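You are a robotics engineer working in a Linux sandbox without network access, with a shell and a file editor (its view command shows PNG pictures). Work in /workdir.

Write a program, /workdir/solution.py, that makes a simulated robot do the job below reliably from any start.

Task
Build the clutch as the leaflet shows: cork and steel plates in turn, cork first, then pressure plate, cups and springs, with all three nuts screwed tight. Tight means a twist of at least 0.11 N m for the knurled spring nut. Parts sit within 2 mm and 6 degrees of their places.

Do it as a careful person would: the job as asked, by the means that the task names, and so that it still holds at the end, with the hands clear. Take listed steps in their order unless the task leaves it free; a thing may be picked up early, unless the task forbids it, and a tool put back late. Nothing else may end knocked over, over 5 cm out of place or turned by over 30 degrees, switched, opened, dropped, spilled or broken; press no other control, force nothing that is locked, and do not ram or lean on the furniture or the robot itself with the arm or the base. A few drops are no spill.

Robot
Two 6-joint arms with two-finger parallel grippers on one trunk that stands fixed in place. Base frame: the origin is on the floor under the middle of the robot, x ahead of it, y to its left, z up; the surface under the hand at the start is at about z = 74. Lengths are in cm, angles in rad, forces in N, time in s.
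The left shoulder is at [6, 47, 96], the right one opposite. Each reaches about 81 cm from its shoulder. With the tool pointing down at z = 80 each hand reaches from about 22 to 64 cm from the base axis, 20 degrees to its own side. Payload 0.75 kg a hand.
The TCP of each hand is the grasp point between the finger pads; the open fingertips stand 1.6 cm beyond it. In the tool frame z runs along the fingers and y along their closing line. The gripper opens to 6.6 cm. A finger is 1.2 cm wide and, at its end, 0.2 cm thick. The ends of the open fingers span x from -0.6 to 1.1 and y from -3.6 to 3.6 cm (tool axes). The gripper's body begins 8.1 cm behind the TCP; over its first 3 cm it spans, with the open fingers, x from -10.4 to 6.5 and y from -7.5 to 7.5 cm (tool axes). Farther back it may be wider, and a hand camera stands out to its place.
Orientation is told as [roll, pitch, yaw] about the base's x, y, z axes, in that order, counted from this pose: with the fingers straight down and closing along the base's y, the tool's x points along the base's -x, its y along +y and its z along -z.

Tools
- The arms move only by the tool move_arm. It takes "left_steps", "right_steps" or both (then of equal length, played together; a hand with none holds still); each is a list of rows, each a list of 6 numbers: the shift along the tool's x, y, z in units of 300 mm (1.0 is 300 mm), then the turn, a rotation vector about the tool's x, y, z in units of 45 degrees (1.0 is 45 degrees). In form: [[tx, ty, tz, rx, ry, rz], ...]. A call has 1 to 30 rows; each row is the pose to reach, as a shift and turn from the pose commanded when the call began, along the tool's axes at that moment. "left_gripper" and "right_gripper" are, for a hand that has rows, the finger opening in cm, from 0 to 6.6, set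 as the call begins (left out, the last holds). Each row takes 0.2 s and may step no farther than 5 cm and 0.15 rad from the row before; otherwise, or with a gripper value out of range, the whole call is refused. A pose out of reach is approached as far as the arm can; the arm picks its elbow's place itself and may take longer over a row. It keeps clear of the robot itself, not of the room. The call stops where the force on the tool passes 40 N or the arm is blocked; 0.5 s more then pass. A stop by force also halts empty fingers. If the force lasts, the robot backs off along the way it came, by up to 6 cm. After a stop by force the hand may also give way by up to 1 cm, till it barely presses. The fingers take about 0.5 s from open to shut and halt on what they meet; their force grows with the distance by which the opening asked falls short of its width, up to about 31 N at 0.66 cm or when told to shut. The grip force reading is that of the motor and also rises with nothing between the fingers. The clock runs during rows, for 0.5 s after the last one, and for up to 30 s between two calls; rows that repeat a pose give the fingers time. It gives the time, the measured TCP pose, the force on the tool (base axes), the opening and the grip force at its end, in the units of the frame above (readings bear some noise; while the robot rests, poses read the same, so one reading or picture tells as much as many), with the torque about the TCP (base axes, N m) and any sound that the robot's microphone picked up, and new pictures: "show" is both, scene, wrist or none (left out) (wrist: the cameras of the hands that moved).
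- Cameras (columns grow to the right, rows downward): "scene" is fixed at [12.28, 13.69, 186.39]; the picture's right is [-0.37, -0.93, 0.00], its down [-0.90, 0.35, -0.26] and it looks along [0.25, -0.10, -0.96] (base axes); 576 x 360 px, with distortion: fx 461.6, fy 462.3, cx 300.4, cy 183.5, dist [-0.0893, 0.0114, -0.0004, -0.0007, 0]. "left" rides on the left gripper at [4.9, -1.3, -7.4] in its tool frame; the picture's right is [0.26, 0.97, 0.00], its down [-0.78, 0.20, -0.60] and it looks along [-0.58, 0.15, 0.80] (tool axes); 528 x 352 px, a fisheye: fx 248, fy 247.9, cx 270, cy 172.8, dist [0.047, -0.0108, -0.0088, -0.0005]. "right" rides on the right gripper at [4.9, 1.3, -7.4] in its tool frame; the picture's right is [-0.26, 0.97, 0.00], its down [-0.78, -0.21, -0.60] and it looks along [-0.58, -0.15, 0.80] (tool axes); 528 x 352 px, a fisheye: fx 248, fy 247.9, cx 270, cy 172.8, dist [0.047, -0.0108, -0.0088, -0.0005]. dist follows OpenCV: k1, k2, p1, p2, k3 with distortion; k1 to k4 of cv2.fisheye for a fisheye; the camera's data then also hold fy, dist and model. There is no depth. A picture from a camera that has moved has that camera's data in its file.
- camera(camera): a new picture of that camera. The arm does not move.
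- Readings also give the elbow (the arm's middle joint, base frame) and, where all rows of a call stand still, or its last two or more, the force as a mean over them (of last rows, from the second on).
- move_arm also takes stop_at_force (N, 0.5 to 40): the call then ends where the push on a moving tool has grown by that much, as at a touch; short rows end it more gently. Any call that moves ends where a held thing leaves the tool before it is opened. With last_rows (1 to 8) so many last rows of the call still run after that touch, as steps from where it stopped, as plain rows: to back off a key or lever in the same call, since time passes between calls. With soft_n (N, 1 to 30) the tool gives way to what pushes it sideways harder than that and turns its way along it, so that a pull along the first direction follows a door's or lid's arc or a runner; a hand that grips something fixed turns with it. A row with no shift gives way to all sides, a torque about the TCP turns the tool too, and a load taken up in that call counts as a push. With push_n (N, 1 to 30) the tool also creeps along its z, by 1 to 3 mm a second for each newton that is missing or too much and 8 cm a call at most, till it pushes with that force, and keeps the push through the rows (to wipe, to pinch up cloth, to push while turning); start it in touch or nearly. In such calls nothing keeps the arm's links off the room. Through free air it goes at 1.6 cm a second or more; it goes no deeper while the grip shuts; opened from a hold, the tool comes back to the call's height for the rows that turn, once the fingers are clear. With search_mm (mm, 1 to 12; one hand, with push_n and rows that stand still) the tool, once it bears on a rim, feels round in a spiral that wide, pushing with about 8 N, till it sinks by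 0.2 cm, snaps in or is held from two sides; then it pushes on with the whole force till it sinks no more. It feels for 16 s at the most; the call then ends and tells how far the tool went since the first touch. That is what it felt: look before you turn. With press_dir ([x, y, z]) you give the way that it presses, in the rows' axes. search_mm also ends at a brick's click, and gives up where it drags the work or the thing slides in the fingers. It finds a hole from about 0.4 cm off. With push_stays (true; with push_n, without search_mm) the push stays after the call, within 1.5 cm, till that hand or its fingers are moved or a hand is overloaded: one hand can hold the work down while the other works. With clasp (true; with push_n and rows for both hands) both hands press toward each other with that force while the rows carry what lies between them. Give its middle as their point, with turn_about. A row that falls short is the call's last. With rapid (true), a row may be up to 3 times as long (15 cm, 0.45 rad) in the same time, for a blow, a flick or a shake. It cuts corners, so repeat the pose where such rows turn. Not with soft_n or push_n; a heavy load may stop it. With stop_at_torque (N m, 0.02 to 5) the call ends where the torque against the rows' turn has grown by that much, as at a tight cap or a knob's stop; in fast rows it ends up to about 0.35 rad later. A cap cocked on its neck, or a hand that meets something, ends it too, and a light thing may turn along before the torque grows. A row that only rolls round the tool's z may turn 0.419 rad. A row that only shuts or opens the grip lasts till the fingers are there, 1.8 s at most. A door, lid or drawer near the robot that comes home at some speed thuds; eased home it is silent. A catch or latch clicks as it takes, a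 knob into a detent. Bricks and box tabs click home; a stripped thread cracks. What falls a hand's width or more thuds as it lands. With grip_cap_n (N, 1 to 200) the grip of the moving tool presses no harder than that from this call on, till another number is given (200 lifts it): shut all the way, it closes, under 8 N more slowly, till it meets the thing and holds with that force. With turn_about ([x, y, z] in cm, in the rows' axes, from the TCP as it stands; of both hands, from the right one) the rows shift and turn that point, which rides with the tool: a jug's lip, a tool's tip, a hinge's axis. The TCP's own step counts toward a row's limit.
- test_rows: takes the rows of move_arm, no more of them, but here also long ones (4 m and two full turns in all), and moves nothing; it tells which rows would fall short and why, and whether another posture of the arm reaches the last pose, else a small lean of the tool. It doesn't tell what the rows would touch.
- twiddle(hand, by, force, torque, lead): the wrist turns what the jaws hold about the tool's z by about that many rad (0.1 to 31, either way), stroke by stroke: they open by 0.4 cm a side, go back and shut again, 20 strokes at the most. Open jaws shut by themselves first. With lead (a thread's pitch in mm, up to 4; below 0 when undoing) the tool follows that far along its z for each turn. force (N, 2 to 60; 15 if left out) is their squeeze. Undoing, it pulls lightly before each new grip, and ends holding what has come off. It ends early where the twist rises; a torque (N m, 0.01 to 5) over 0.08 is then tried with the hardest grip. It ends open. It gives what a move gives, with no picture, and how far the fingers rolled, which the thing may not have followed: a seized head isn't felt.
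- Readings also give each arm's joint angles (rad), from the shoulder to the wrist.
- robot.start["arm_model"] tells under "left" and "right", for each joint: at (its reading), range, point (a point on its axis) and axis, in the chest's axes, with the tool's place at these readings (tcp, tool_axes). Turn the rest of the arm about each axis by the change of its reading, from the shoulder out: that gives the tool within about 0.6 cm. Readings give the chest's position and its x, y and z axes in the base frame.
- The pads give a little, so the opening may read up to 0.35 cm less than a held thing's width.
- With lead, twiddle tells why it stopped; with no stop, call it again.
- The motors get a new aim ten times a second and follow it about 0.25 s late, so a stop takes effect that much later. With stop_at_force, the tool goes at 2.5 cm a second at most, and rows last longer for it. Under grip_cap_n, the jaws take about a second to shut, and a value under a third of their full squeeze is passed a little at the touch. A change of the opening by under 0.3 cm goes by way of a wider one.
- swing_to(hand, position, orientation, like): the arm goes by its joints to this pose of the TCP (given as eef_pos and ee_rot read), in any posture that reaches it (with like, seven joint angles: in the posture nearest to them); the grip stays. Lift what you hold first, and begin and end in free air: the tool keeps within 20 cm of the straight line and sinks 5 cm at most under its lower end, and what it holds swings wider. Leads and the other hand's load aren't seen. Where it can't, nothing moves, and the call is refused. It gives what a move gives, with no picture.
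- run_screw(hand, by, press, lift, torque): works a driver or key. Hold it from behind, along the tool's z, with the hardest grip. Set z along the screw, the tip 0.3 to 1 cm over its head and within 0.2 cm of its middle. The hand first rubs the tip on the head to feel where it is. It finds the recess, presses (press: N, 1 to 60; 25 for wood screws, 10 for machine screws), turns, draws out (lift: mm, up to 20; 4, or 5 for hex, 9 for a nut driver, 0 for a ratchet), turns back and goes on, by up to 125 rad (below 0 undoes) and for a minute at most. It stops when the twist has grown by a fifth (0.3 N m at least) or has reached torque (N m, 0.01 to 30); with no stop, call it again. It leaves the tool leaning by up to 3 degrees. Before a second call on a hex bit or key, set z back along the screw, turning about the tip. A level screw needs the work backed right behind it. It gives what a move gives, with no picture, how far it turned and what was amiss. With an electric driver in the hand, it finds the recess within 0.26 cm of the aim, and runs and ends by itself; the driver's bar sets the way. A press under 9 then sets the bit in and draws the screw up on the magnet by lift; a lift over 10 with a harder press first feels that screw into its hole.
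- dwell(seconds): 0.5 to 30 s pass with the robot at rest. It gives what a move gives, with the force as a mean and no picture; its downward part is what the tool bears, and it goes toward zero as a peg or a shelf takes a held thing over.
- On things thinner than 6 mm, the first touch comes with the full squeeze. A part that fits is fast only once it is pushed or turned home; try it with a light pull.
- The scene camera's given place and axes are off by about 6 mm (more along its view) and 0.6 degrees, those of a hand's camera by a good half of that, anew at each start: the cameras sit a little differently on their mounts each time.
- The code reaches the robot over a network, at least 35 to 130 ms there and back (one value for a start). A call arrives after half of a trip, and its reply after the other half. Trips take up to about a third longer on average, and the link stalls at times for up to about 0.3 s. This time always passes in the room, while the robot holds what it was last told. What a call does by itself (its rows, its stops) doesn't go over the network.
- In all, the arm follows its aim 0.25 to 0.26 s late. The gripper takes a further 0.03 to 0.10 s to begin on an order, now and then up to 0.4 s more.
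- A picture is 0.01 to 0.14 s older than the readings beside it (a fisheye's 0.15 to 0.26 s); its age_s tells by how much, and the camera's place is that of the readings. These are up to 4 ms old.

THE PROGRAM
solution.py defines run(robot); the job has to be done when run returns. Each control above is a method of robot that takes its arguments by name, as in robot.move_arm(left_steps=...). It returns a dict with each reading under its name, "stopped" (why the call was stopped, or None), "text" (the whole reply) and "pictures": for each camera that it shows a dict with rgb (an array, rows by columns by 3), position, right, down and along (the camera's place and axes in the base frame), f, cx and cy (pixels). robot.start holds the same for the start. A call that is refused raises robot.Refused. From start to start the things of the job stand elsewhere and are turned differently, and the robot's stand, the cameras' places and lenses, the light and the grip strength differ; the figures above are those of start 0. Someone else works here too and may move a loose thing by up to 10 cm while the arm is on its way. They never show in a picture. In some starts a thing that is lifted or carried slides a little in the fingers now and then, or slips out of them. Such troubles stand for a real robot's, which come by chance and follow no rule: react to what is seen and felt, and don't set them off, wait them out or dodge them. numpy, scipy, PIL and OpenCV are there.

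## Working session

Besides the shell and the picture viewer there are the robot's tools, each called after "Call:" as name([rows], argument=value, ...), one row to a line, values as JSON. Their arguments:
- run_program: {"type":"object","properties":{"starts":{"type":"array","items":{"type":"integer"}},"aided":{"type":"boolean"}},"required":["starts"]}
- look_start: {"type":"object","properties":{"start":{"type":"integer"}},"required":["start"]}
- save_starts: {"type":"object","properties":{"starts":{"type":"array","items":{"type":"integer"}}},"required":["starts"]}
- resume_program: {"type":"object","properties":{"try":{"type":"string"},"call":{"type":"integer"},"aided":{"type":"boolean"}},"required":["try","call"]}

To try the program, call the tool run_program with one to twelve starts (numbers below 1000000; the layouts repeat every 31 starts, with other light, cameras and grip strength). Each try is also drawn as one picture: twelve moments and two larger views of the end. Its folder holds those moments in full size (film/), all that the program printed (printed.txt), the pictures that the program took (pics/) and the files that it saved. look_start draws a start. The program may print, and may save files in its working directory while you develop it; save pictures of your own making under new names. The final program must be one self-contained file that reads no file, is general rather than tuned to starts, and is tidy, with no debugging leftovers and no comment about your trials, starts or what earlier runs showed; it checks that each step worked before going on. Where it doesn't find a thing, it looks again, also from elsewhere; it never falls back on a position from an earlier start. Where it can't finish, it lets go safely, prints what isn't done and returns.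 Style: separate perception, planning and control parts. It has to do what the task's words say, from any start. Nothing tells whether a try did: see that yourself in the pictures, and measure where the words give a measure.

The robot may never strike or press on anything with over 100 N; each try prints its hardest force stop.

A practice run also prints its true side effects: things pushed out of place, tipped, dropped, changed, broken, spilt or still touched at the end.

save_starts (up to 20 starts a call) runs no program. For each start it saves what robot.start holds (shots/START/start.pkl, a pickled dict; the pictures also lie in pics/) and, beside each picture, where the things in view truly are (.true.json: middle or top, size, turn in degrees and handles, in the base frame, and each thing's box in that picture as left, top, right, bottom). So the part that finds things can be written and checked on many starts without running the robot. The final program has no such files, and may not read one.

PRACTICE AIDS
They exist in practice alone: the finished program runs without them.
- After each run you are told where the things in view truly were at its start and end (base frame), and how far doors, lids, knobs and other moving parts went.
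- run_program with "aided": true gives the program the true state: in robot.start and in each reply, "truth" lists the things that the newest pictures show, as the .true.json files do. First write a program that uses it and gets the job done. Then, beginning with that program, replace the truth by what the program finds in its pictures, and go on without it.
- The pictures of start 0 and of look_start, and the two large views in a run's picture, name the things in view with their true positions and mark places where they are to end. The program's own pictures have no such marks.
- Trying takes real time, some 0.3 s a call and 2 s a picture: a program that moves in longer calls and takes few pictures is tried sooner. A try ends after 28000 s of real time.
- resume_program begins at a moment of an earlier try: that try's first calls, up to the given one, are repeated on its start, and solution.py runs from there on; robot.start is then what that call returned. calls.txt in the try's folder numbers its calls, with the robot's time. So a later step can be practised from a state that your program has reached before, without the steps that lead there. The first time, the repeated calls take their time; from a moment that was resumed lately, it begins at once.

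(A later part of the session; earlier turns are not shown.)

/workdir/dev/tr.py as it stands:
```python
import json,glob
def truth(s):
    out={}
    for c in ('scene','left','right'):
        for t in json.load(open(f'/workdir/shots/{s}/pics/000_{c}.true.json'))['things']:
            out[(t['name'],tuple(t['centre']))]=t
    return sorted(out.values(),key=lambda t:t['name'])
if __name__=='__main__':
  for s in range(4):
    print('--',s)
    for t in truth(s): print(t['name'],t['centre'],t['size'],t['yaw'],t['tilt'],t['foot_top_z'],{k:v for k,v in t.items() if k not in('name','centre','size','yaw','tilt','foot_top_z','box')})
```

```bash
cd /workdir; cat src/c_vision.py
```

```text
# --------------------------------------------------------------------------
# Perception: pictures, and fitting shapes to them
# --------------------------------------------------------------------------

Fit = namedtuple("Fit", "pose information support count")
WIDE_SPREADS = (8, 6, 5, 4, 3, 2, 1.5, 1, 0.8)


class Picture:
    """One picture of a hand's fisheye camera, taken from the pose `camera`."""

    def __init__(self, data, camera):
        self.camera = camera
        self.focal = np.array([data["f"], data["fy"]], np.float32)
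        self.centre = np.array([data["cx"], data["cy"]], np.float32)
        self.lens = [float(k) for k in data["dist"]]
        self.colour = cv2.GaussianBlur(data["rgb"].astype(np.float32), (0, 0), 0.5)
        self.slope_x = cv2.Scharr(self.colour, -1, 1, 0, scale=1 / 32)
        self.slope_y = cv2.Scharr(self.colour, -1, 0, 1, scale=1 / 32)
        lit = (data["rgb"].max(axis=2) > 12).astype(np.uint8)
        rim = cv2.convexHull(cv2.findNonZero(cv2.erode(lit, np.ones((3, 3), np.uint8))))
        self.free = cv2.fillConvexPoly(np.zeros_like(lit), rim, 1)
        self.free = cv2.erode(self.free, np.ones((5, 5), np.uint8), borderValue=0)
        grain = np.linalg.norm(self.slope_x, axis=2)[self.free > 0]
        self.faint = max(3.0, 3.0 * np.percentile(grain, 40))
        self.bright = np.percentile(tones_of(self.colour[::4, ::4][self.free[::4, ::4] > 0])[:, 0], 90)
        self.burnt = cv2.erode((self.colour.min(axis=2) > 247).astype(np.uint8), np.ones((5, 5), np.uint8))
        self.directions = {}

    def distorted(self, angle):
        square, k = angle * angle, self.lens
        return 1 + square * (k[0] + square * (k[1] + square * (k[2] + square * k[3])))

    def pixels(self, points):
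        """Pixels of points given in the camera's frame."""
        radius = np.hypot(points[..., 0], points[..., 1]) + 1e-9
        angle = np.minimum(np.arctan2(radius, points[..., 2]), 1.35)
        return points[..., :2] * (angle * self.distorted(angle) / radius)[..., None] * self.focal + self.centre

    def project(self, points):
        """Pixels of points given in the base frame."""
        return self.pixels(apply(inverse(self.camera), points))

    def rays(self, pixels):
        """Directions of pixels in the base frame."""
        flat = (np.asarray(pixels, float) - self.centre) / self.focal
        radius = np.linalg.norm(flat, axis=-1) + 1e-9
        angle = radius
        for _ in range(6):
            angle = radius / self.distorted(np.minimum(angle, 1.35))
        rays = np.concatenate([flat * (np.sin(angle) / radius)[..., None], np.cos(angle)[..., None]], -1)
        return rays @ self.camera[:3, :3].T

    def on_level(self, pixels, height):
        """Where pixels lie if they show something at this height."""
        rays = self.rays(pixels)
        length = (height - self.camera[2, 3]) / np.minimum(rays[..., 2], -1e-3)
        return self.camera[:3, 3] + rays * length[..., None]

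    def eye_in(self, frame):
        return apply(inverse(frame), self.camera[:3, 3])

    def hide(self, hull, margin=3):
        """Leaves out what a convex body, given by its corners in the base frame, covers."""
        share = np.linspace(0, 1, 4)[:, None, None, None]
        points = hull[None, :, None] * share + hull[None, None, :] * (1 - share)
        outline = cv2.convexHull(np.round(self.project(points.reshape(-1, 3))).astype(np.int32))
        cv2.fillConvexPoly(self.free, outline, 0)
        cv2.polylines(self.free, [outline], True, 0, 2 * margin)

    def shows(self, pixels):
        return sample(self.free, pixels, cv2.INTER_NEAREST) > 0

    def edge_directions(self, blur):
        if blur not in self.directions:
            self.directions[blur] = edge_directions(self.slope_x, self.slope_y, self.free, self.faint, blur)
        return self.directions[blur]


class FlatView:
    """A patch of a picture laid out on a plane, level unless axes are given: rows run along x, columns along y."""

    def __init__(self, picture, centre, reach, pitch, axes=np.eye(3)):
        count = int(reach / pitch)
        steps = np.arange(-count, count + 1) * pitch
        self.points = (centre + steps[:, None, None] * axes[:, 0] + steps[:, None] * axes[:, 1]).astype(np.float32)
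        pixels = picture.project(self.points)
        self.axes, self.pitch, self.faint = axes, pitch, picture.faint
        self.free = picture.shows(pixels).astype(np.float32)
        sight = picture.camera[:3, 3] - self.points
        distance = np.linalg.norm(sight, axis=2)
        self.clear = (self.free > 0) & (distance < 48) & (sight[..., 2] > 0.55 * distance)
        shrink = pitch * picture.focal[0] / np.linalg.norm(picture.camera[:3, 3] - centre)
        self.colour = sample(cv2.GaussianBlur(picture.colour, (0, 0), 0.3 * shrink + 0.1), pixels)

    def matches(self, outline, yaws, blur, count):
        """The poses at which a flat line drawing best matches the picture's edges."""
        field = edge_directions(cv2.Scharr(self.colour, -1, 0, 1, scale=1 / 32),
                                cv2.Scharr(self.colour, -1, 1, 0, scale=1 / 32),
                                self.free, self.faint, blur / self.pitch)
        layers = [np.ascontiguousarray(field[..., 0]), np.ascontiguousarray(field[..., 1]), self.free]
        scores = []
        for yaw in yaws:
            points, tangents = (rows @ rot_z(yaw).T for rows in outline)
            cells = np.round(points[:, :2] / self.pitch).astype(int)
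            half = np.abs(cells).max(axis=0)
            stencil = np.zeros((3, *(2 * half + 1)), np.float32)
            x, y = tangents[:, 0], tangents[:, 1]
            for layer, values in zip(stencil, (y * y - x * x, -2 * x * y, 1)):
                np.add.at(layer, tuple((cells + half).T), values)
            even, odd, shown = (cv2.filter2D(layer, -1, kernel, borderType=cv2.BORDER_CONSTANT)
                                for layer, kernel in zip(layers, stencil))
            scores.append((even + odd) / (shown + 0.4 * len(points)))
        best, which = np.max(scores, axis=0), np.argmax(scores, axis=0)
        return [(best[cell], pose(self.axes @ rot_z(yaws[which[cell]]), self.points[cell]))
                for cell in peaks_of(best, max(2.4 * blur, 0.7) / self.pitch, count)]

    def blobs(self, tints):
        """For each tint, how much each place is a small spot of it that stands out on all sides."""
        tones = tones_of(cv2.GaussianBlur(self.colour, (0, 0), 0.25 / self.pitch))
        contrast = np.inf
        for angle in np.arange(8) * np.pi / 8:
            shift = np.round(1.7 * heading(angle)[:2] / self.pitch).astype(int)
            sides = [np.linalg.norm(tones - np.roll(tones, side * shift, (0, 1)), axis=2) for side in (-1, 1)]
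            contrast = np.minimum(contrast, 0.7 * np.minimum(*sides) + 0.3 * np.maximum(*sides))
        return np.array([np.where(self.clear, contrast * likeness(tones, tint), np.nan) for tint in tints], np.float32)


def tones_of(colour):
    """Lightness, redness and yellowness; the last two do not change with the light's strength."""
    red, green, blue = np.moveaxis(np.log(colour + 15), -1, 0)
    return np.stack([0.5 * green, 1.5 * (red - green), green - blue], -1)


def likeness(tones, tint):
    """How well tones lie within a range of redness and yellowness."""
    excess = tones[..., 1:] - np.clip(tones[..., 1:], *np.float32(tint))
    return np.exp(-np.sum(excess ** 2, axis=-1) / (2 * 0.14 ** 2))


def peaks_of(scores, radius, count):
    """The cells of the highest local maxima."""
    peaks = np.argwhere(scores >= cv2.dilate(scores, disc(radius).astype(np.uint8)))
    return [tuple(cell) for cell in peaks[np.argsort(-scores[tuple(peaks.T)])][:count]]


def median_of(maps):
    """The median of some maps where they are not NaN, played down where few are."""
    ranked, count = np.sort(maps, axis=0), np.isfinite(maps).sum(axis=0)
    middle = np.take_along_axis(ranked, np.array([np.maximum(count - 1, 0) // 2, count // 2]), 0).mean(axis=0)
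    return np.nan_to_num(middle * count / (count + 0.5)).astype(np.float32)


def edge_directions(slope_x, slope_y, free, faint, blur):
    """Cosine and sine of twice the direction across the edges, weighted by their presence."""
    xx, yy, xy = (np.einsum("ijk,ijk->ij", a, b) for a, b in (
        (slope_x, slope_x), (slope_y, slope_y), (slope_x, slope_y)))
    weight = free / (xx + yy + np.float32(2 * faint ** 2))
    return cv2.GaussianBlur(np.dstack([(xx - yy) * weight, 2 * xy * weight]), (0, 0), blur)


def sample(image, pixels, method=cv2.INTER_LINEAR):
    grid = np.ascontiguousarray(pixels, np.float32)
    grid = grid.reshape(-1, 1, 2) if grid.ndim < 3 else grid.reshape(-1, *grid.shape[-2:])
    return cv2.remap(image, grid, None, method).reshape(pixels.shape[:-1] + image.shape[2:])


def disc(radius):
    steps = np.arange(-int(radius), int(radius) + 1)
    return (np.hypot(steps[:, None], steps) <= radius).astype(np.float32)


def edge_scores(picture, shape, poses, blur=1.5):
    """How well a shape's edges match the picture at each of some poses close to each other."""
    poses = np.asarray(poses)
    points, tangents, seen = shape.edges(picture.eye_in(poses[len(poses) // 2]))
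    keep = np.flatnonzero(seen)[::1 + seen.sum() // 260]
    points, tangents, scores = points[keep].astype(np.float32), tangents[keep].astype(np.float32), []
    for local in np.array_split((inverse(picture.camera) @ poses).astype(np.float32), 1 + len(poses) // 300):
        turns = local[:, :3, :3].transpose(0, 2, 1)
        places = points @ turns + local[:, None, :3, 3]
        pixels = picture.pixels(places)
        x, y = np.moveaxis(picture.pixels(places + 0.02 * tangents @ turns) - pixels, -1, 0)
        field = sample(picture.edge_directions(blur), pixels)
        match = (field[..., 0] * (y * y - x * x) - field[..., 1] * 2 * x * y) / (x * x + y * y + 1e-9)
        scores.append(match.sum(axis=1) / (picture.shows(pixels).sum(axis=1) + 0.25 * len(keep)))
    return np.concatenate(scores)


def slid(start, reach, spacing, yaws=(0.0,)):
    """Poses on a level grid round a pose, each turned about its own z by the yaws."""
    count = int(round(reach / spacing))
    shifts = np.arange(-count, count + 1) * spacing
    turned = np.array([start @ pose(rot_z(yaw)) for yaw in yaws])
    poses = np.tile(turned, (len(shifts), len(shifts), 1, 1, 1))
    poses[..., 0, 3] += shifts[:, None, None]
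    poses[..., 1, 3] += shifts[None, :, None]
    return poses.reshape(-1, 4, 4)


def edge_offsets(picture, place, points, tangents, spread):
    """Looks across each model edge for the picture's edges.

    Gives the offsets in pixels, their weights, how the offsets answer a step of the
    shape, and how well each point is borne out where it stands.
    """
    local = inverse(picture.camera) @ place
    places = apply(local, points)
    pixels = picture.pixels(places)
    motion = np.stack([(picture.pixels(places + 1e-3 * local[:3, k]) - pixels) / 1e-3 for k in range(3)], -1)
    along = unit(np.einsum("nij,nj->ni", motion, tangents))
    across = np.c_[along[:, 1], -along[:, 0]]
    pull = np.einsum("ni,nij->nj", across, motion)
    reach = 2.5 * spread + 1.5
    offsets = np.linspace(-reach, reach, 2 * int(min(reach / 0.5, max(12, reach))) + 1)
    probes = pixels[:, None] + offsets[None, :, None] * across[:, None]
    slope_x, slope_y = sample(picture.slope_x, probes), sample(picture.slope_y, probes)
    normal = np.linalg.norm(slope_x * across[:, :1, None] + slope_y * across[:, 1:, None], axis=2)
    skew = np.linalg.norm(slope_x * along[:, :1, None] + slope_y * along[:, 1:, None], axis=2)
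    before, here, after = normal[:, :-2], normal[:, 1:-1], normal[:, 2:]
    peak = (here > before) & (here >= after) & picture.shows(probes)[:, 1:-1]
    nudge = np.clip(0.5 * (after - before) / np.maximum(2 * here - before - after, 1e-6), -0.5, 0.5)
    found = offsets[1:-1] + nudge * (offsets[1] - offsets[0])
    strength = peak * np.maximum(here ** 2 - 3 * skew[:, 1:-1] ** 2, 0)
    strength /= strength + picture.faint ** 2 + 0.1 * strength.max(axis=1, keepdims=True)
    chance = strength * np.exp(-0.5 * (found / spread) ** 2)
    total = chance.sum(axis=1) + 1e-9
    mean = (chance * found).sum(axis=1) / total
    variance = (chance * found ** 2).sum(axis=1) / total - mean ** 2
    weight = total / (total + 0.25) / (variance + 0.15 + 0.1 * spread ** 2)
    borne = (strength * np.exp(-0.5 * (found / 0.7) ** 2)).max(axis=1)
    return mean, weight, np.c_[pull, np.cross(points, pull)], borne


def doubt(shift, rise, lean, spin):
    """Information matrix of a guessed pose from its spreads in cm and degrees."""
    return np.diag(1 / np.array([shift, shift, rise, lean * DEG, lean * DEG, spin * DEG]) ** 2)


def in_axes(information, rotation):
    """An information matrix for a frame whose axes are the columns of a rotation."""
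    both = np.kron(np.eye(2), rotation)
    return both.T @ information @ both


def fit_shape(picture, shape, guess, prior, spreads=(2.5, 2, 1.5, 1, 0.8, 0.7), start=None):
    """Draws a shape onto the picture's edges; `prior` tells how far the guess is trusted."""
    place = guess if start is None else start
    for spread in spreads:
        points, tangents, seen = shape.edges(picture.eye_in(place))
        seen = seen & picture.shows(picture.project(apply(place, points)))
        if seen.sum() < 8:
            return Fit(guess, np.zeros((6, 6)), 0.0, 0)
        for _ in range(2):
            offset, weight, answer, borne = edge_offsets(picture, place, points[seen], tangents[seen], spread)
            weighted = 0.15 * answer.T * weight
            information = weighted @ answer
            step = np.linalg.solve(information + prior, weighted @ offset + prior @ step_between(place, guess))
            place = place @ step_pose(step)
    return Fit(place, information, borne.mean(), int(seen.sum()))


def find_fingertips(picture, gap):
    """Fits the fingertips in a picture whose camera is placed in the tool's frame, least surely along its view."""
    sight = unit(Fingertips(0).ends().mean(axis=0) - picture.camera[:3, 3])
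    across = unit(np.cross(sight, (0, 1, 0)))
    shape, axes, steps = Fingertips(gap), np.array([across, np.cross(sight, across), sight]), np.arange(-1.1, 1.11, 0.1)
    poses = np.array([pose(None, shift @ axes) for shift in itertools.product(steps, steps, 2.2 * steps)])
    return fit_shape(picture, shape, np.eye(4), in_axes(doubt(0.4, 0.8, 0.35, 0.35), axes),
                     start=poses[np.argmax(edge_scores(picture, shape, poses, 2))])


def merit(fit):
    """How surely a fit shows its shape: well borne out along much of its edges."""
    return fit.support * fit.count / (fit.count + 25)


def tone_of(picture, points):
    """The usual tones of the picture at some points, and how many of the points it shows."""
    pixels = picture.project(points)
    shown = pixels[picture.shows(pixels)]
    return np.median(tones_of(sample(picture.colour, shown)), axis=0) if len(shown) else np.zeros(3), len(shown)


def tray_merit(picture, tray, fit):
    """The merit of a tray's fit, or none unless a fair share of it shows as a white board."""
    tones, count = tone_of(picture, apply(fit.pose, tray.face()))
    return merit(fit) * (count > 0.2 * len(tray.face()) and tones[0] > picture.bright - 0.22 and tones[2] < 0.28)


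def find_tray(picture, tray, centre, reach):
    """Looks for a tray near a point on the table; the camera's pose may be far off."""
    view = FlatView(picture, centre + tray.top * UP, reach + tray.size, 0.4)
    matches = view.matches(tray.outline(), np.arange(-20, 21, 4) * DEG, 0.7, 2 + int(reach / 6))
    return max((fit_shape(picture, tray, raised(place, -tray.top), doubt(2, 2, 4, 3), WIDE_SPREADS)
                for _, place in matches), key=lambda fit: tray_merit(picture, tray, fit))


def find_leaflet(picture, leaflet, guess):
    poses = slid(guess, 16, 1.0, np.arange(-16, 17, 4) * DEG)
    best = np.argsort(-edge_scores(picture, leaflet, poses, 4))[:40:8]
    return max((fit_shape(picture, leaflet, poses[k], doubt(2, 0.3, 0.5, 3), WIDE_SPREADS) for k in best), key=merit)


def turned_fit(picture, shape, guess, prior):
    """Fits a round shape whose centre is about known but not its turn."""
    period = 2 * np.pi / shape.symmetry
    poses = slid(guess, 0.2, 0.2, np.arange(-period / 2, period / 2, 3 * DEG))
    start = poses[np.argmax(edge_scores(picture, shape, poses, 1.0))]
    return fit_shape(picture, shape, start, prior)


def screened_fit(picture, shape, guess, prior, screens):
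    """Fits a shape that lies very close to a guess, and that other things partly hide."""
    return fit_shape(picture, Screened(shape, guess, screens, picture.camera), guess, prior, (2, 1.2, 0.8, 0.7))


def best_turned(picture, shape, fit, prior, screens=()):
    """A part's fit, or one at another turn about its axis if that is clearly better borne out."""
    if not shape.symmetry:
        return fit
    period = 2 * np.pi / shape.symmetry
    poses = slid(fit.pose, 0, 1, wrap(np.arange(6 * DEG, period - 5 * DEG, 2 * DEG), period))
    scores = edge_scores(picture, shape, poses, 1.0).astype(np.float32)
    other = max((screened_fit(picture, shape, poses[k], prior, screens) for k, _ in peaks_of(scores[:, None], 3, 3)), key=merit)
    return other if merit(other) > merit(fit) + 0.03 else fit


def find_plates(picture, shape, centre, reach, count, prior):
    """Fits of a kind of plate that lies about level with a point and within reach of it."""
    view = FlatView(picture, centre, reach + 6, 0.16)
    return [turned_fit(picture, shape, place, prior)
            for score, place in view.matches(shape.outline(), [0.0], 0.16, count) if score > 0.12]


def find_leaning_plates(picture, shape, centre, reach, count):
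    """Fits of a kind of plate that leans in any way within reach of a point."""
    sight, matches, starts = unit(picture.camera[:3, 3] - centre), [], []
    leanings = [turn(lean * heading(bearing)) for lean in np.arange(12, 70, 13) * DEG
                for bearing in np.linspace(0, 2 * np.pi, int(27 * np.sin(lean)), endpoint=False)]
    for axes in (axes for axes in leanings if axes[:, 2] @ sight > 0.55):
        span = 4 + 0.7 * reach * np.hypot(*axes[:2, 2])
        for offset in np.arange(-span, span + 0.1, 2.0):
            view = FlatView(picture, centre + offset * axes[:, 2], reach + 3, 0.25, axes)
            matches += view.matches(shape.outline(), [0.0], 0.22, 2)
    for _, place in sorted(matches, key=first, reverse=True)[:40 * count]:
        if (len(starts) < count and TABLE < apply(place, shape.face())[:, 2].min() + 0.7 < TABLE + Basket.stud_top + 1
                and coloured_share(picture, shape, place) > 0.4
                and all(np.linalg.norm(place[:3, 2:] - other[:3, 2:], axis=0) @ (4, 1) > 2.5 for other in starts)):
            starts.append(place)
    prior = doubt(0.6, 1.0, 8, 4)
    return [turned_fit(picture, shape, turned_fit(picture, shape, start, prior).pose, prior) for start in starts]


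def nearby_fit(picture, shape, guess, prior, reach=0.6):
    """Fits a shape that lies close to a guess."""
    poses = slid(guess, reach, 0.15, (-2 * DEG, 0, 2 * DEG))
    return fit_shape(picture, shape, guess, prior, start=poses[np.argmax(edge_scores(picture, shape, poses))])


def filling(picture, shape, place):
    """How much a small part's outline is filled with its tint, and how much the tint lies just outside it."""
    steps = np.arange(-2.6, 2.61, 0.2)
    sight = unit(place[:3, 3] - picture.camera[:3, 3])
    across = unit(np.cross(sight, picture.camera[:3, 0]))
    plane = (place[:3, 3] + steps[:, None, None] * across + steps[:, None] * np.cross(sight, across)).reshape(-1, 3)
    rays = plane[:, None] + steps[4:-4:2, None] * unit(plane - picture.camera[:3, 3])[:, None]
    depth = cylinder_distance(apply(inverse(place), rays), shape.radius, shape.bottom, shape.top).min(axis=1)
    pixels = picture.project(plane)
    like, shown = likeness(tones_of(sample(picture.colour, pixels)), shape.tint), picture.shows(pixels)
    return [np.sum(like[zone & shown]) / (np.sum(zone & shown) + 1) for zone in (
        depth < -0.05, (depth > 0.15) & (depth < 0.5))]


def all_round(picture, shape, place):
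    """How well the weakest third of a small part's outline is borne out."""
    points, tangents, seen = shape.edges(picture.eye_in(place))
    pixels = picture.project(apply(place, points))
    seen = seen & picture.shows(pixels)
    if seen.sum() < 15:
        return 0.0
    x, y = (pixels[seen] - picture.project(place[:3, 3])).T
    share = np.exp(5 * np.cos(np.arctan2(y, x)[:, None] - np.arange(12) * np.pi / 6) - 5)
    sectors = edge_offsets(picture, place, points[seen], tangents[seen], 0.8)[3] @ share / (share.sum(axis=0) + 0.5)
    return np.sort(sectors[share.sum(axis=0) > 1])[:4].mean()


def step_across(picture, place, radius, height):
    """How much the lightness of a round body changes across a circle on it."""
    x, y, _ = picture.eye_in(place)
    arcs = [arc(radius, height + shift, 16, np.arctan2(y, x) - 1.1, np.arctan2(y, x) + 1.1)[0] for shift in (-0.17, 0.17)]
    below, above = (tones_of(sample(picture.colour, picture.project(apply(place, points))))[:, 0] for points in arcs)
    return np.abs(above - below).mean()


def is_lying(place):
    return abs(place[2, 2]) < 0.7


def best_slid(picture, shape, guess, reach, spacing):
    """The score and the pose of the best match of a shape within reach of a guess."""
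    poses = slid(guess, reach, spacing)
    scores = edge_scores(picture, shape, poses, 1.2)
    return scores.max(), poses[np.argmax(scores)]


def resting_fit(picture, shape, start):
    """Fits a small part that rests about as given."""
    prior = in_axes(doubt(0.4, 0.12, 0.5, 6 if is_lying(start) else 0.5), start[:3, :3])
    return fit_shape(picture, shape, start, prior, (1.5, 1, 0.8, 0.7))


def coloured_share(picture, shape, place, screens=()):
    """The share of a plate's top that has the redness of its kind; less is asked where glare pales it."""
    face, (low, high) = shape.face(), shape.redness
    pixels = picture.project(apply(place, face))
    seen = picture.shows(pixels) & ~screened(screens, place, face + 0.3 * UP, picture.eye_in(place))
    if seen.sum() < 20:
        return 0.0
    colour = sample(picture.colour, pixels[seen])
    redness = tones_of(colour)[:, 1]
    return np.mean((redness > np.where(colour[:, 0] > 248, 0.45 * low, low)) & (redness < high))


def plate_merit(picture, shape, fit):
    """The merit of a plate's fit, with allowance for edges that cannot show where the picture is burnt out."""
    burnt = sample(picture.burnt, picture.project(apply(fit.pose, shape.outline()[0])), cv2.INTER_NEAREST)
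    return merit(fit) / (1 - 0.8 * burnt.mean())


def is_there(picture, shape, fit, expected=False):
    """Whether a fit truly shows a part; less is asked where the part is `expected`."""
    if isinstance(shape, Plate):
        note('   colour %.2f merit %.2f' % (coloured_share(picture, shape, fit.pose), plate_merit(picture, shape, fit)))
        return (plate_merit(picture, shape, fit) > (0.28 if expected else 0.37)
                and coloured_share(picture, shape, fit.pose) > 0.35)
    fill, outline = filling(picture, shape, fit.pose)[0], all_round(picture, shape, fit.pose)
    note('   there', shape.name, '%.2f %.2f %.2f' % (fit.support, outline, fill))
    if isinstance(shape, Cup):
        return fill > 0.3 and outline > 0.18 if expected else fill > 0.55 and outline > 0.23
    return outline > 0.1 and fill > (0.3 if expected or outline > 0.22 else 0.55)


def is_mounted(picture, shape, fit, basket):
    """Whether a fit shows a part in the basket, whose own edges are easily taken for the part's."""
    if isinstance(shape, Cup):
        return merit(fit) > 0.32
    if isinstance(shape, Sleeve):
        note('   fill %.2f' % filling(picture, shape, fit.pose)[0])
        return filling(picture, shape, fit.pose)[0] > (0.45 if isinstance(shape, Nut) else 0.36)
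    note('   colour %.2f' % coloured_share(picture, shape, fit.pose, [basket]))
    return merit(fit) > 0.25 and coloured_share(picture, shape, fit.pose, [basket]) > shape.least_share


def likelihood(picture, shape, fit):
    """A measure by which to choose among fits of a small part."""
    inside, outside = filling(picture, shape, fit.pose)
    return 0.5 * fit.support + 0.5 * all_round(picture, shape, fit.pose) + 0.3 * (inside - outside) + 0.04 * fit.pose[2, 2]


def find_sleeve(picture, shape, feet):
    """Fits a small part that stands or lies in any way near one of some points."""
    starts = [best_slid(picture, shape, shifted(rest, foot), 1.8, 0.15) for foot in feet for rest in shape.rests()]
    starts.sort(key=lambda start: -start[0] - (not is_lying(start[1])))
    fit = max((resting_fit(picture, shape, start) for _, start in starts[:8 + 2 * len(feet)]),
              key=lambda fit: likelihood(picture, shape, fit))
    if isinstance(shape, Nut) and is_lying(fit.pose):
        steps = [step_across(picture, fit.pose, shape.collar, side * shape.shoulder) for side in (1, -1)]
        fit = resting_fit(picture, shape, fit.pose @ pose(rot_x(np.pi * np.argmax(steps))))
    return fit


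def find_basket(picture, basket, centre, reach, yaw=None):
    """Looks for the basket near a point: first for its blue base, then for its wall; a known yaw is favoured."""
    view = FlatView(picture, centre + basket.base_top * UP, reach + 8, 0.4)
    blue = view.free * (view.colour[..., 2] > 1.2 * view.colour[..., 0] + 4)
    around = cv2.filter2D(blue, -1, disc(9.5 / view.pitch), borderType=cv2.BORDER_CONSTANT)
    base = view.points[around >= 0.9 * around.max()].mean(axis=0)
    view = FlatView(picture, np.array([*base[:2], TABLE + basket.wall_top]), 11, 0.16)
    fits = [turned_fit(picture, basket, raised(place, -basket.wall_top), doubt(0.6, 0.5, 1, 3))
            for _, place in view.matches(basket.outline(), [0.0], 0.16, 3)]
    best = max(fits, key=merit)
    return max((fit_shape(picture, basket, best.pose @ pose(rot_z(k * np.pi / 3)), doubt(0.6, 0.5, 1, 3))
                for k in range(6)),
               key=lambda fit: merit(fit) + 0.12 * (yaw is not None and abs(wrap(yaw_of(fit.pose) - yaw)) < np.pi / 6))
```

```bash
cd /workdir; cat src/e_scene.py; cat dev/p1.py
```

```text
# --------------------------------------------------------------------------
# Perception: what is where
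# --------------------------------------------------------------------------

def standing(place):
    return flat_pose(place[0, 3], place[1, 3], TABLE, yaw_of(place))


def of_kind(things, shape):
    return [thing for thing in things if thing.shape.name == shape.name]


class Scene:
    """The things on the table as they were last seen."""

    WORKPLACE = (-20, -49), (22, 49)

    def __init__(self, start):
        self.calibration = Calibration(start)
        self.trays, self.basket, self.leaflet, self.parts = {}, None, None, []
        self.leads, self.basket_lost, self.basket_dragged, self.seat_unchecked = [], False, np.zeros(3), False

    def middle(self):
        """The frame on the table between the two trays."""
        return blend(self.trays["left"].pose, self.trays["right"].pose, 0.5)

    def spot_tray(self, shot):
        """Looks for the tray on a hand's own side."""
        hand, side = shot.hand, SIDES[shot.hand]
        self.calibration.learn_mount(shot)
        if hand not in self.trays:
            picture = self.calibration.picture(shot)
            fit = find_tray(picture, Tray(side), np.array([48, 10 + 32 * side, TABLE]), 22)
            if tray_merit(picture, Tray(side), fit) > 0.45:
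                self.trays[hand] = Thing(Tray(side), standing(fit.pose))
                self.calibration.record(shot, picture, self.trays[hand], fit)
                self.calibration.solve(4)
        return hand in self.trays

    def spot_basket(self, picture, centre, reach):
        shape = self.basket.shape if self.basket else Basket()
        fit = find_basket(picture, shape, centre, reach, self.basket and yaw_of(self.basket.pose))
        note('basket', tell(fit.pose), merit(fit))
        if merit(fit) > 0.38:
            self.basket, self.basket_lost = Thing(shape, standing(fit.pose)), False
        return merit(fit) > 0.38

    def spot_leaflet(self, picture):
        fit = find_leaflet(picture, Leaflet(), self.middle() @ flat_pose(18, 0, 0))
        note('leaflet', tell(inverse(self.middle()) @ fit.pose), merit(fit))
        if merit(fit) > 0.4:
            self.leaflet = Thing(Leaflet(), standing(fit.pose))
        return merit(fit) > 0.4

    def calibrate(self, shot):
        """Betters the calibration by the fingertips, the trays and the basket in a shot."""
        self.calibration.learn_mount(shot)
        picture = self.calibration.picture(shot)
        rough = sum(sighting.hand == shot.hand for sighting in self.calibration.sightings) < 4
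        for thing in [*self.trays.values(), *filter(None, [self.basket])]:
            if picture.shows(picture.project(apply(thing.pose, thing.shape.edges(picture.eye_in(thing.pose))[0]))
                             ).mean() > 0.35:
                fit = nearby_fit(picture, thing.shape, thing.pose, doubt(1, 1, 2, 2))
                if rough and thing is not self.basket:
                    fit = max(fit, find_tray(picture, thing.shape, thing.pose[:3, 3], 5), key=merit)
                if merit(fit) > (0.4 if thing is self.basket else 0.55):
                    self.calibration.record(shot, picture, thing, fit)
        self.calibration.solve(3 if rough else 1)

    def missing(self, shape):
        """How many parts of a kind are neither in the basket nor known on the table."""
        return (len(of_kind(seats(self.basket.shape), shape))
                - len(of_kind(self.parts + self.basket.shape.mounted, shape)))

    def is_on_basket(self, part):
        """Whether a part lies on the basket, or may lean on it."""
        return apart(part.pose, self.basket.pose) < Basket.wall_outer + part.shape.size * isinstance(part.shape, Plate)

    def under_gear(self, shape, place):
        """How far a part at a place reaches in under the basket's gear."""
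        points = apply(inverse(self.basket.pose) @ place, arc(shape.size - 0.5, 0, 36)[0])
        return Basket.gear - np.hypot(*points[points[:, 2] < Basket.floor - 1, :2].T).min(initial=np.inf)

    def lose(self, part):
        """Keeps only a lead to a part that is not as it was thought to be; over the basket it may be in its seat."""
        if part in self.parts:
            self.parts.remove(part)
        self.leads.append(part)
        self.seat_unchecked |= self.is_on_basket(part)

    def lying_on(self, part):
        """The known parts that lie on a plate; heights are seen too roughly to put a ring over the pressure plate."""
        def lies_on(other):
            if isinstance(other.shape, Sleeve):
                return apart(other.pose, part.pose) < part.shape.outer and other.pose[2, 3] > part.pose[2, 3] + 0.3
            favour = 0.7 * (isinstance(other.shape, PressurePlate) - isinstance(part.shape, PressurePlate))
            return (apart(other.pose, part.pose) < part.shape.outer + other.shape.outer + 0.2
                    and other.pose[2, 3] + favour > part.pose[2, 3])

        return [other for other in self.parts if isinstance(part.shape, Plate) and other is not part and lies_on(other)]

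    def things(self):
        return [*self.trays.values(), *filter(None, (self.basket, self.leaflet)), *self.parts]

    def support(self, points):
        """The height of the table or the tray under points."""
        return TABLE + Tray.top * np.any([box_distance(apply(inverse(tray.pose), points)[..., :2], *tray.shape.bounds()) < 0
                                          for tray in self.trays.values()], axis=0)

    def uncovered(self, shot):
        """A shot as a picture less what the basket, the leaflet and the known parts cover."""
        picture = self.calibration.picture(shot)
        for thing in [self.basket, self.leaflet, *self.parts]:
            for hull in thing.shape.hulls():
                picture.hide(apply(thing.pose, hull), 1)
        return picture

    def is_new(self, shape, place):
        """Whether a part at a place would be another than the known ones, and than those drawn on the leaflet."""
        if self.leaflet.shape.distance(apply(inverse(self.leaflet.pose), place[:3, 3])) < 0:
            return False
        if isinstance(shape, Plate):
            others = of_kind(self.parts, shape) + [self.basket] * bool(lean_of(place) < 12 * DEG)
            return all(apart(place, other.pose) > 2.5 for other in others) and self.under_gear(shape, place) < 2.5
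        return all(apart(place, other.pose) > 1.1 for other in self.parts if isinstance(other.shape, Sleeve))

    def suspect_plates(self, shots, shape, centre, reach, leaning=False):
        """Places at which the shots seem to show a kind of plate, level or leaning, the likeliest first."""
        found, places = [], []
        for picture in map(self.calibration.picture, shots):
            if leaning:
                fits = find_leaning_plates(picture, shape, np.array([*centre[:2], TABLE + Basket.floor]), reach, 5)
            else:
                fits = [fit for level in (TABLE + 0.6, TABLE + Tray.rail_top + 0.3) for fit in find_plates(
                    picture, shape, np.array([*centre[:2], level]), reach, 4, doubt(0.5, 0.6, 4, 4))]
            found += [(merit(fit), fit.pose) for fit in fits if coloured_share(picture, shape, fit.pose) > 0.35]
        for score, place in sorted(found, key=first, reverse=True):
            if score > 0.25 and self.is_new(shape, place) and all(apart(place, other[1]) > 2.5 for other in places):
                places.append((score, place))
        return places

    def bare_slots(self, shape):
        """The places on the rails of a kind of plate's own tray at which no plate is known to lie."""
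        tray, plates = self.trays[shape.side], [part for part in self.parts if isinstance(part.shape, Plate)]
        places = [tray.pose @ flat_pose(*slot, Tray.rail_top + shape.thick) for slot in tray.shape.slots()]
        return [place for place in places if all(apart(place, plate.pose) > 4 for plate in plates)]

    def suspect_sleeves(self, shots, shapes, centre, reach):
        """For each of some kinds of small part, the places at which the shots seem to show one."""
        maps = []
        for shot in shots:
            view = FlatView(self.uncovered(shot), np.array([*centre[:2], TABLE + Tray.top]), reach, 0.25)
            maps.append(view.blobs([shape.tint for shape in shapes]))
        beyond = box_distance(apply(inverse(self.middle()), view.points)[..., :2], *self.WORKPLACE)
        spots = np.concatenate([tray.shape.spots() @ tray.pose[:2, :2].T + tray.pose[:2, 3] for tray in self.trays.values()])
        off_spots = np.linalg.norm(view.points[..., None, :2] - spots, axis=-1).min(axis=-1)
        weights, suspects = np.interp(beyond, (0, 6, 14), (1, 0.5, 0)) * np.interp(off_spots, (0.6, 1.4), (0.6, 1)), []
        for kind in np.swapaxes(maps, 0, 1):
            scores = cv2.GaussianBlur(median_of(kind), (0, 0), 1) * weights.astype(np.float32)
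            suspects.append([(scores[cell], flat_pose(*view.points[cell]))
                             for cell in peaks_of(scores, 5, 8) if scores[cell] > 0.06])
        return suspects

    def identify(self, picture, shape, place):
        """The pose of a part that seems to be near a place, or None if it is not there."""
        if isinstance(shape, Plate):
            prior = doubt(0.5, 0.5, 3, 4)
            fits = [nearby_fit(picture, shape, place, prior, reach) for reach in (0.3, 1.0)]
            fits += find_plates(picture, shape, place[:3, 3], 1.5, 2, prior)
            fit = best_turned(picture, shape, max(fits, key=merit), prior)
            expected = any(apart(fit.pose, slot) < 1 for slot in self.bare_slots(shape))
        else:
            expected = False
            levels = {self.support(place[:3, 3] + 1.5 * heading(k * np.pi / 2)) for k in range(4)}
            fit = find_sleeve(picture, shape, [picture.on_level(picture.project(place[:3, 3]), level + 1) - UP
                                               for level in levels])
        note('identify', shape.name, tell(fit.pose), '%.2f %d' % (fit.support, fit.count), true_near(shape, fit.pose))
        return fit.pose if is_there(picture, shape, fit, expected) else None

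    def local_fit(self, picture, shape, last, reach):
        """Fits a loose part within reach of its last place."""
        if isinstance(shape, Plate):
            prior = doubt(0.5, 0.2, 1.5, 4)
            return best_turned(picture, shape, nearby_fit(picture, shape, last, prior, reach), prior)
        height = self.support(last[:3, 3]) + (shape.rests()[-1][2, 3] if is_lying(last) else shape.top)
        guess = raised(last, height - last[2, 3]) if abs(height - last[2, 3]) < 0.5 else last
        return resting_fit(picture, shape, best_slid(picture, shape, guess, reach, 0.1)[1])

    def refit(self, picture, part, reach):
        """The pose of a part within reach of its last place, or None if it is not there."""
        fit = self.local_fit(picture, part.shape, part.pose, reach)
        note('sight', part.shape.name, tell(fit.pose), '%.2f %d' % (fit.support, fit.count), fit.pose[:3, 3] - part.pose[:3, 3], true_near(part.shape, fit.pose))
        return fit.pose if is_there(picture, part.shape, fit, expected=True) else None

    def agreed_pose(self, pictures, shape, places):
        """Of the poses that some pictures gave for a small part, the one that they bear out best; None if only one does."""
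        fits = [[self.local_fit(picture, shape, place, 0.5) for picture in pictures] for place in places]
        best = np.argmax([0.1 * sum(place[:3, 2] @ other[:3, 2] > 0.9 for other in places)
                          + sum(likelihood(picture, shape, fit) for picture, fit in zip(pictures, row))
                          for place, row in zip(places, fits)])
        witnesses = sum(is_there(picture, shape, fit, expected=True) for picture, fit in zip(pictures, fits[best]))
        return places[best] if witnesses >= min(2, len(pictures)) else None

    def refit_held(self, picture, tool, shape, held, firm):
        """Fits a part in the fingers anew; if it was `firm` there, only clear signs show that it has slid."""
        spreads = np.array([0.25, 0.06, 0.2, 1.5 * DEG, 3 * DEG, 1.5 * DEG])
        prior, passes = in_axes(np.diag(spreads ** -2), held[:3, :3]), (2, 1.5, 1, 0.8, 0.7)
        steps = np.arange(-0.5, 0.51, 0.1)
        poses = np.array([tool @ pose(None, (x, 0, z)) @ held for x in steps for z in steps[1::2]])
        start = poses[np.argmax(edge_scores(picture, shape, poses, 1.5))]
        loose = best_turned(picture, shape, fit_shape(picture, shape, tool @ held, prior, passes, start), prior)
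        if not firm:
            return loose
        tight = fit_shape(picture, shape, tool @ held, 12 * prior, passes[2:])
        return loose if loose.support > tight.support + 0.07 else tight

    def refit_basket(self, picture, screens=(), settled=False):
        """Fits the basket anew, and tells whether it is there; if `settled` it was just seen from about here."""
        basket = self.basket
        shape = Screened(basket.shape, basket.pose, screens, picture.camera)
        if settled:
            fit = fit_shape(picture, shape, basket.pose, doubt(0.08, 0.08, 0.3, 0.4), (1.5, 1, 0.8, 0.7))
        else:
            fit = nearby_fit(picture, shape, basket.pose, doubt(0.3, 0.2, 0.5, 1))
        if not settled and fit.support < 0.45:
            poses = slid(basket.pose, 1.6, 0.2, np.arange(-10, 11, 2.5) * DEG)
            wide = nearby_fit(picture, shape, poses[np.argmax(edge_scores(picture, shape, poses, 2))], doubt(0.3, 0.2, 0.5, 2), 0.3)
            fit = wide if merit(wide) > merit(fit) + 0.04 else fit
        note('  basket', '%.2f %d' % (fit.support, fit.count), tell(fit.pose), true_near(Basket, fit.pose))
        if fit.support > 0.36 and fit.count > 25:
            basket.pose = fit.pose
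        return basket.pose is fit.pose

    def seat_fit(self, picture, seat):
        """The pose in the basket's frame of a part at or over its seat, level or tipped; None if it is not there."""
        shape, frame = seat.shape, self.basket.pose
        if isinstance(shape, Plate):
            hub, wall = (max(top + shape.thick - seat.pose[2, 3], 0.35) for top in (Basket.hub_top, Basket.wall_top))
            tipped = [(0.63 * hub, hub / 7.8)] if isinstance(shape, SteelPlate) else [(0.5 * wall, wall / 10.3)]
            guesses = [raised(seat.pose, rise) for rise in (0, hub, wall)] + [
                raised(pose(turn(tilt * heading(k * np.pi / 3))) @ pose(seat.pose[:3, :3]), seat.pose[2, 3] + rise)
                for k in range(6) for rise, tilt in tipped + [((hub + wall) / 2, (wall - hub) / 8.3)]]
            astray = find_plates(picture, shape, apply(frame, (0, 0, Basket.wall_top)), 2.5, 2, doubt(0.4, 0.5, 6, 4))
            guesses += [inverse(frame) @ fit.pose for fit in astray if apart(fit.pose, frame) < 3]
            prior = doubt(0.2, 0.2, 2, 3)
        else:
            guesses = [raised(seat.pose, rise) for rise in ((-0.9, -0.6, -0.3) if isinstance(shape, Nut) else np.arange(0, 4.1, 0.4))]
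            prior = doubt(0.1, 0.3, 2, 1)
        fits = [screened_fit(picture, shape, frame @ guess, prior, [self.basket]) for guess in guesses]
        note('  seat fits', np.array([merit(fit) for fit in fits]))
        fit = best_turned(picture, shape, max(fits, key=merit), prior, [self.basket])
        note('  seat fit', tell(inverse(frame) @ fit.pose), '%.2f %d' % (fit.support, fit.count))
        return inverse(frame) @ fit.pose if is_mounted(picture, shape, fit, self.basket) else None
from lib import *
from tr import truth
import time
def scene_of(s):
    S=pickle.load(open('/workdir/shots/%d/start.pkl'%s,'rb'));sc=Scene(S);T=truth(s);cal=sc.calibration
    for h in SIDES:
        assert sc.spot_tray(Shot(h,cal.linkage[h].joints(read_tool(S,h)),S[h+'_finger_gap'],S['pictures'][h]))
    C=np.array([t['centre'] for t in T if t['name']=='cork plate']).mean(0);tl=sc.trays['left'].pose
    d=np.r_[C[:2]-tl[:2,3],0]
    for t in sc.trays.values(): t.pose=shifted(t.pose,d)
    for h in SIDES: cal.errors[h][:9]*=0
    sc.leaflet=Thing(Leaflet(),sc.middle()@flat_pose(18.5,0,0))
    for t in T:
        if 'basket' in t['name']: sc.basket=Thing(Basket(),flat_pose(*t['centre'][:2],TABLE,t['yaw']*DEG));continue
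        sh=KIND[t['name']]();z=t['foot_top_z']
        if isinstance(sh,Plate): P=flat_pose(*t['centre'][:2],(z[0]+sh.thick if t['tilt']<3 else t['centre'][2]-.4),(t['yaw']+{CorkPlate:0,SteelPlate:30,PressurePlate:-30}[type(sh)])*DEG)
        elif t['tilt']>45: P=flat_pose(*t['centre'][:2],sc.support(np.array(t['centre'])),t['yaw']*DEG)@sh.rests()[2]
        else: P=flat_pose(*t['centre'])
        sc.parts.append(Thing(sh,P))

    return sc
def sim(s):
    sc=scene_of(s);pl=Planner(sc,Space(sc));out=[];t0=time.process_time()
    for seat in seats(Basket()):
        o=''
        if isinstance(seat.shape,Plate) and os.environ.get('SMALL'):
            sc.parts.remove(of_kind(sc.parts,seat.shape)[0]) if of_kind(sc.parts,seat.shape) else 0;sc.basket.shape.mounted.append(Thing(seat.shape,seat.pose));continue
        for k in range(6):
            known=of_kind(sc.parts,seat.shape)
            if not known: break
            if isinstance(seat.shape,SteelPlate):
                for lid in of_kind(sc.parts,PressurePlate):
                    if any(lid in sc.lying_on(p) for p in known): m=pl.aside(lid);o+='A(%.1f %s)'%(m.cost,m.place[:3,3].round(0));lid.pose=m.place
            free=[p for p in known if not sc.lying_on(p)]
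            if not free:
                lid=sc.lying_on(known[0])[0];m=pl.aside(lid);o+='A(%.1f)'%m.cost
                if m.hand is None: sc.parts.remove(known[0]);break
                lid.pose=m.place;continue
            plan,part=min([(pl.to_seat(p,seat),p) for p in free],key=lambda o:o[0].cost)
            if not np.isfinite(plan.cost) and o.count('D')<3:
                b=pl.in_the_way(part,seat)
                if b: m=pl.aside(b);o+='W(%s %.1f)'%(b.shape.name,m.cost);b.pose=m.place;continue
                d=pl.making_room(part)
                if d is not None:
                    h,T,d=d;sc.basket_dragged=sc.basket_dragged+d;o+='D%s%s%.0f'%(d[:2].round(1),h[0],180-lean_of(T)/DEG);sc.basket.pose=shifted(sc.basket.pose,d);continue
            if not np.isfinite(plan.cost): o+='NONE%s'%part.pose[:3,3].round(0);sc.parts.remove(part);break
            o+='%s%s%.0f:%.1f'%('~' if is_lying(part.pose) else '',plan.move.hand[0],plan.move.hold.lean/DEG,plan.cost)
            if plan.last: sc.parts.remove(part);break
            o+='>' if plan.move.place[2,3]>76.4 or isinstance(seat.shape,Sleeve) else '_>';part.pose=plan.move.place
        sc.basket.shape.mounted.append(Thing(seat.shape,seat.pose))
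        if isinstance(seat.shape,Nut):
            h=pl.nut_hand(seat);o+=' [%s %.0f/%.0f %.1f]'%(h[0],180-lean_of(pl.nut_grip(h,seat))/DEG,180-lean_of(pl.nut_grip(h,seat,.65))/DEG,pl.nut_stroke(h,seat))
        out.append(seat.shape.name.split()[0 if isinstance(seat.shape,Plate) else -1][:2]+' '+o)
    print(s,sc.basket.pose[:2,3],'cpu %.0f'%(time.process_time()-t0),' | '.join(out),flush=True)
if __name__=='__main__':
    for s in sys.argv[1:]: sim(int(s))
```

```bash
cd /workdir/dev; (SMALL=1 timeout 550 python3 p1.py $(seq 0 15) > /tmp/p1a.txt 2>&1 &) ; SMALL=1 timeout 550 python3 p1.py $(seq 16 30) > /tmp/p1b.txt 2>&1; sleep 20; cat /tmp/p1a.txt /tmp/p1b.txt | cut -c1-330
```

```text
0 [50.5  8.6] cpu 21 cu l12:0.3 | cu l0:0.0 | cu l12:0.3 | sp l12:0.3 | sp l0:0.0 | sp l12:0.3 | nu ~r58:7.1>l12:0.4 [l 4/6 2.6] | nu  [l 0/0 2.6] | nu  [l 3/3 2.6]
1 [51.7 13. ] cpu 19 cu l12:0.3 | cu l0:0.0 | cu l0:0.1 | sp l12:0.3 | sp l0:0.0 | sp l12:0.4 | nu l30:0.9 [l 0/0 2.6] | nu  [l 0/0 2.6] | nu  [l 0/0 2.6]
2 [42.3  9.1] cpu 18 cu l0:0.0 | cu l0:0.0 | cu l12:0.4 | sp l0:0.0 | sp l0:0.0 | sp l12:0.3 | nu l12:0.5 [l 0/0 2.6] | nu  [l 0/0 2.6] | nu  [l 0/0 2.6]
3 [52.   2.9] cpu 23 cu l22:0.6 | cu l12:0.3 | cu l30:1.0 | sp l22:0.6 | sp l12:0.3 | sp l22:0.6 | nu l30:0.8 [l 18/24 1.2] | nu  [l 9/10 2.6] | nu  [l 16/20 2.6]
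4 [47.  24.1] cpu 21 cu l0:0.0 | cu l12:0.4 | cu l12:0.5 | sp l0:0.0 | sp l12:0.3 | sp l22:2.0 | nu l0:0.0 [l 0/0 2.6] | nu  [l 0/0 2.6] | nu  [l 0/0 2.6]
5 [44.9  9.3] cpu 34 cu l0:0.0 | cu l0:0.0 | cu ~l0:6.4>~l-54:4.1>l0:0.0 | sp l0:0.0 | sp l0:0.0 | sp r30:0.8 | nu l12:0.7 [l 0/0 2.6] | nu  [l 0/0 2.6] | nu  [l 0/0 2.6]
6 [46.5 19. ] cpu 27 cu l0:0.0 | cu l0:0.0 | cu l0:0.3 | sp l0:0.0 | sp l0:0.0 | sp ~l66:5.4>l0:0.0 | nu l0:0.0 [l 0/0 2.6] | nu  [l 0/0 2.6] | nu  [l 0/0 2.6]
7 [48.84 14.76] cpu 79 cu l0:0.0 | cu l-36:1.8 | cu D[-4.   1.1]l12l36:1.2 | sp l0:0.1 | sp l30:0.9 | sp r48:3.5>l30:0.8 | nu ~l-90:11.1>~l58:6.3>l0:0.0 [l 0/0 2.6] | nu  [l 0/0 2.6] | nu  [l 0/0 2.6]
8 [52.8  3.3] cpu 20 cu l22:0.6 | cu l12:0.4 | cu r30:0.9 | sp l22:0.6 | sp l12:0.5 | sp l22:0.7 | nu l30:0.7 [l 20/26 1.0] | nu  [l 10/12 2.6] | nu  [l 16/21 2.6]
9 [51.2 24.5] cpu 30 cu l0:0.0 | cu l0:0.0 | cu l0:0.0 | sp l0:0.0 | sp l12:0.5 | sp ~l48:3.0 | nu l0:0.0 [l 0/0 2.6] | nu  [l 0/0 2.6] | nu  [l 0/0 2.6]
10 [ 47.6 -10.2] cpu 17 cu r0:0.0 | cu r0:0.0 | cu r0:0.0 | sp r0:0.0 | sp r0:0.0 | sp l42:1.2 | nu r0:0.0 [r 0/0 2.6] | nu  [r 0/0 2.6] | nu  [r 0/0 2.6]
11 [46.8 19.3] cpu 17 cu l0:0.0 | cu l0:0.0 | cu l0:0.1 | sp l0:0.0 | sp l0:0.0 | sp l12:0.3 | nu l0:0.0 [l 0/0 2.6] | nu  [l 0/0 2.6] | nu  [l 0/0 2.6]
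12 [47.3 18.4] cpu 20 cu l0:0.0 | cu l0:0.0 | cu l0:0.0 | sp l0:0.0 | sp l0:0.0 | sp l0:0.0 | nu l0:0.0 [l 0/0 2.6] | nu  [l 0/0 2.6] | nu  [l 0/0 2.6]
13 [42.3  9.2] cpu 19 cu l0:0.0 | cu l0:0.2 | cu l12:0.4 | sp l0:0.0 | sp l22:0.6 | sp r22:0.5 | nu r36:1.0 [l 0/0 2.6] | nu  [l 0/0 2.6] | nu  [l 0/0 2.6]
14 [58.6 13.5] cpu 23 cu l22:0.5 | cu l12:0.3 | cu l-22:0.7 | sp l22:0.5 | sp l12:0.3 | sp l36:1.1 | nu r0:2.6>l22:0.6 [l 15/20 2.6] | nu  [l 6/8 2.6] | nu  [l 10/14 2.6]
15 [44.4  4. ] cpu 22 cu l0:0.0 | cu l0:0.1 | cu l-12:0.4 | sp l0:0.0 | sp l12:0.3 | sp r22:0.5 | nu l12:0.4 [l 0/0 2.6] | nu  [l 0/0 2.6] | nu  [l 3/3 2.6]
16 [47.95 16.05] cpu 45 cu l0:0.1 | cu l0:0.0 | cu l0:0.0 | sp l0:0.2 | sp l0:0.0 | sp D[-3.6  2.1]l0l36:1.2 | nu l0:0.0 [l 0/0 2.6] | nu  [l 0/0 2.6] | nu  [l 0/0 2.6]
17 [55.4 -0.5] cpu 19 cu ~l36:1.4 | cu l30:0.9 | cu l48:2.9 | sp l36:1.0 | sp l30:0.7 | sp r22:0.6 | nu r42:1.4 [r 30/39 0.6] | nu  [l 22/28 0.8] | nu  [r 20/26 1.0]
18 [51.5 24. ] cpu 26 cu l0:0.0 | cu l0:0.0 | cu l0:0.2 | sp l0:0.0 | sp l0:0.0 | sp r30:2.2>l0:0.0 | nu l0:0.0 [l 0/0 2.6] | nu  [l 0/0 2.6] | nu  [l 0/0 2.6]
19 [45.3 -1.1] cpu 21 cu l22:0.6 | cu l12:0.3 | cu r22:0.6 | sp r12:0.4 | sp r30:0.9 | sp l22:2.0 | nu l22:0.5 [r 9/10 2.6] | nu  [l 4/4 2.6] | nu  [r 0/0 2.6]
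20 [38.   4.2] cpu 22 cu l0:0.0 | cu l22:0.8 | cu r30:1.0 | sp l0:0.0 | sp r22:0.5 | sp r22:0.5 | nu r12:0.4 [l 0/0 2.6] | nu  [l 0/0 2.6] | nu  [l 0/0 2.6]
21 [55.  28.9] cpu 24 cu l0:0.0 | cu l0:0.0 | cu l0:0.0 | sp l0:0.0 | sp l-22:0.9 | sp  | nu l0:0.0 [l 0/0 2.6] | nu ~l0:11.2>~l58:6.3>l0:0.0 [l 0/0 2.6] | nu  [l 0/0 2.6]
22 [38.4 12.9] cpu 22 cu l0:0.0 | cu l0:0.0 | cu l12:0.3 | sp l12:0.3 | sp l22:0.5 | sp  | nu l0:0.1 [l 0/0 2.6] | nu r30:1.0 [l 0/0 2.6] | nu  [l 0/0 2.6]
23 [52.6 15.2] cpu 18 cu l0:0.2 | cu l0:0.0 | cu l0:0.0 | sp l12:0.3 | sp l0:0.0 | sp l22:0.6 | nu l-30:1.9 [l 0/0 2.6] | nu  [l 0/0 2.6] | nu  [l 0/0 2.6]
24 [50.7 17.8] cpu 39 cu l0:0.0 | cu l0:0.0 | cu l0:0.1 | sp l0:0.0 | sp l0:0.0 | sp r30:2.3>l0:0.0 | nu r30:2.4>l0:0.0 [l 0/0 2.6] | nu  [l 0/0 2.6] | nu  [l 0/0 2.6]
25 [53.8 24.4] cpu 26 cu l0:0.0 | cu l0:0.0 | cu l0:1.2 | sp l0:0.0 | sp l0:0.0 | sp ~l-90:10.8>~l-58:4.4>l0:0.0 | nu l12:0.4 [l 0/0 2.6] | nu  [l 0/0 2.6] | nu  [l 0/0 2.6]
26 [45.9 20.2] cpu 41 cu l0:0.0 | cu l0:0.0 | cu l12:0.4 | sp l0:0.1 | sp  | sp  | nu l0:0.0 [l 0/0 2.6] | nu l0:0.0 [l 0/0 2.6] | nu r30:2.4>l0:0.0 [l 0/0 2.6]
27 [53.9  3.5] cpu 62 cu l30:0.7 | cu l22:0.5 | cu ~l54:6.9>r30:0.7 | sp l30:0.7 | sp l22:0.5 | sp l22:0.7 | nu l30:0.8 [l 21/27 0.9] | nu  [l 12/15 2.6] | nu  [l 18/22 1.2]
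28 [39.7 19.8] cpu 18 cu l0:0.0 | cu l0:0.0 | cu l0:0.0 | sp l0:0.0 | sp l0:0.0 | sp l12:0.3 | nu l22:0.7 [l 0/0 2.6] | nu  [l 0/0 2.6] | nu  [l 0/0 2.6]
29 [54.9  3.9] cpu 22 cu l30:0.8 | cu l22:0.5 | cu r30:0.8 | sp l30:0.7 | sp l22:0.5 | sp l-30:0.9 | nu l30:0.8 [l 22/28 0.8] | nu  [l 12/15 2.6] | nu  [l 21/26 0.9]
30 [50.4 13.2] cpu 34 cu l0:0.1 | cu l0:0.0 | cu l0:0.0 | sp l12:0.5 | sp l36:1.1 | sp ~l66:5.3>l0:0.0 | nu r0:2.2>l0:0.2 [l 0/0 2.6] | nu  [l 0/0 2.6] | nu  [l 0/0 2.6]
```

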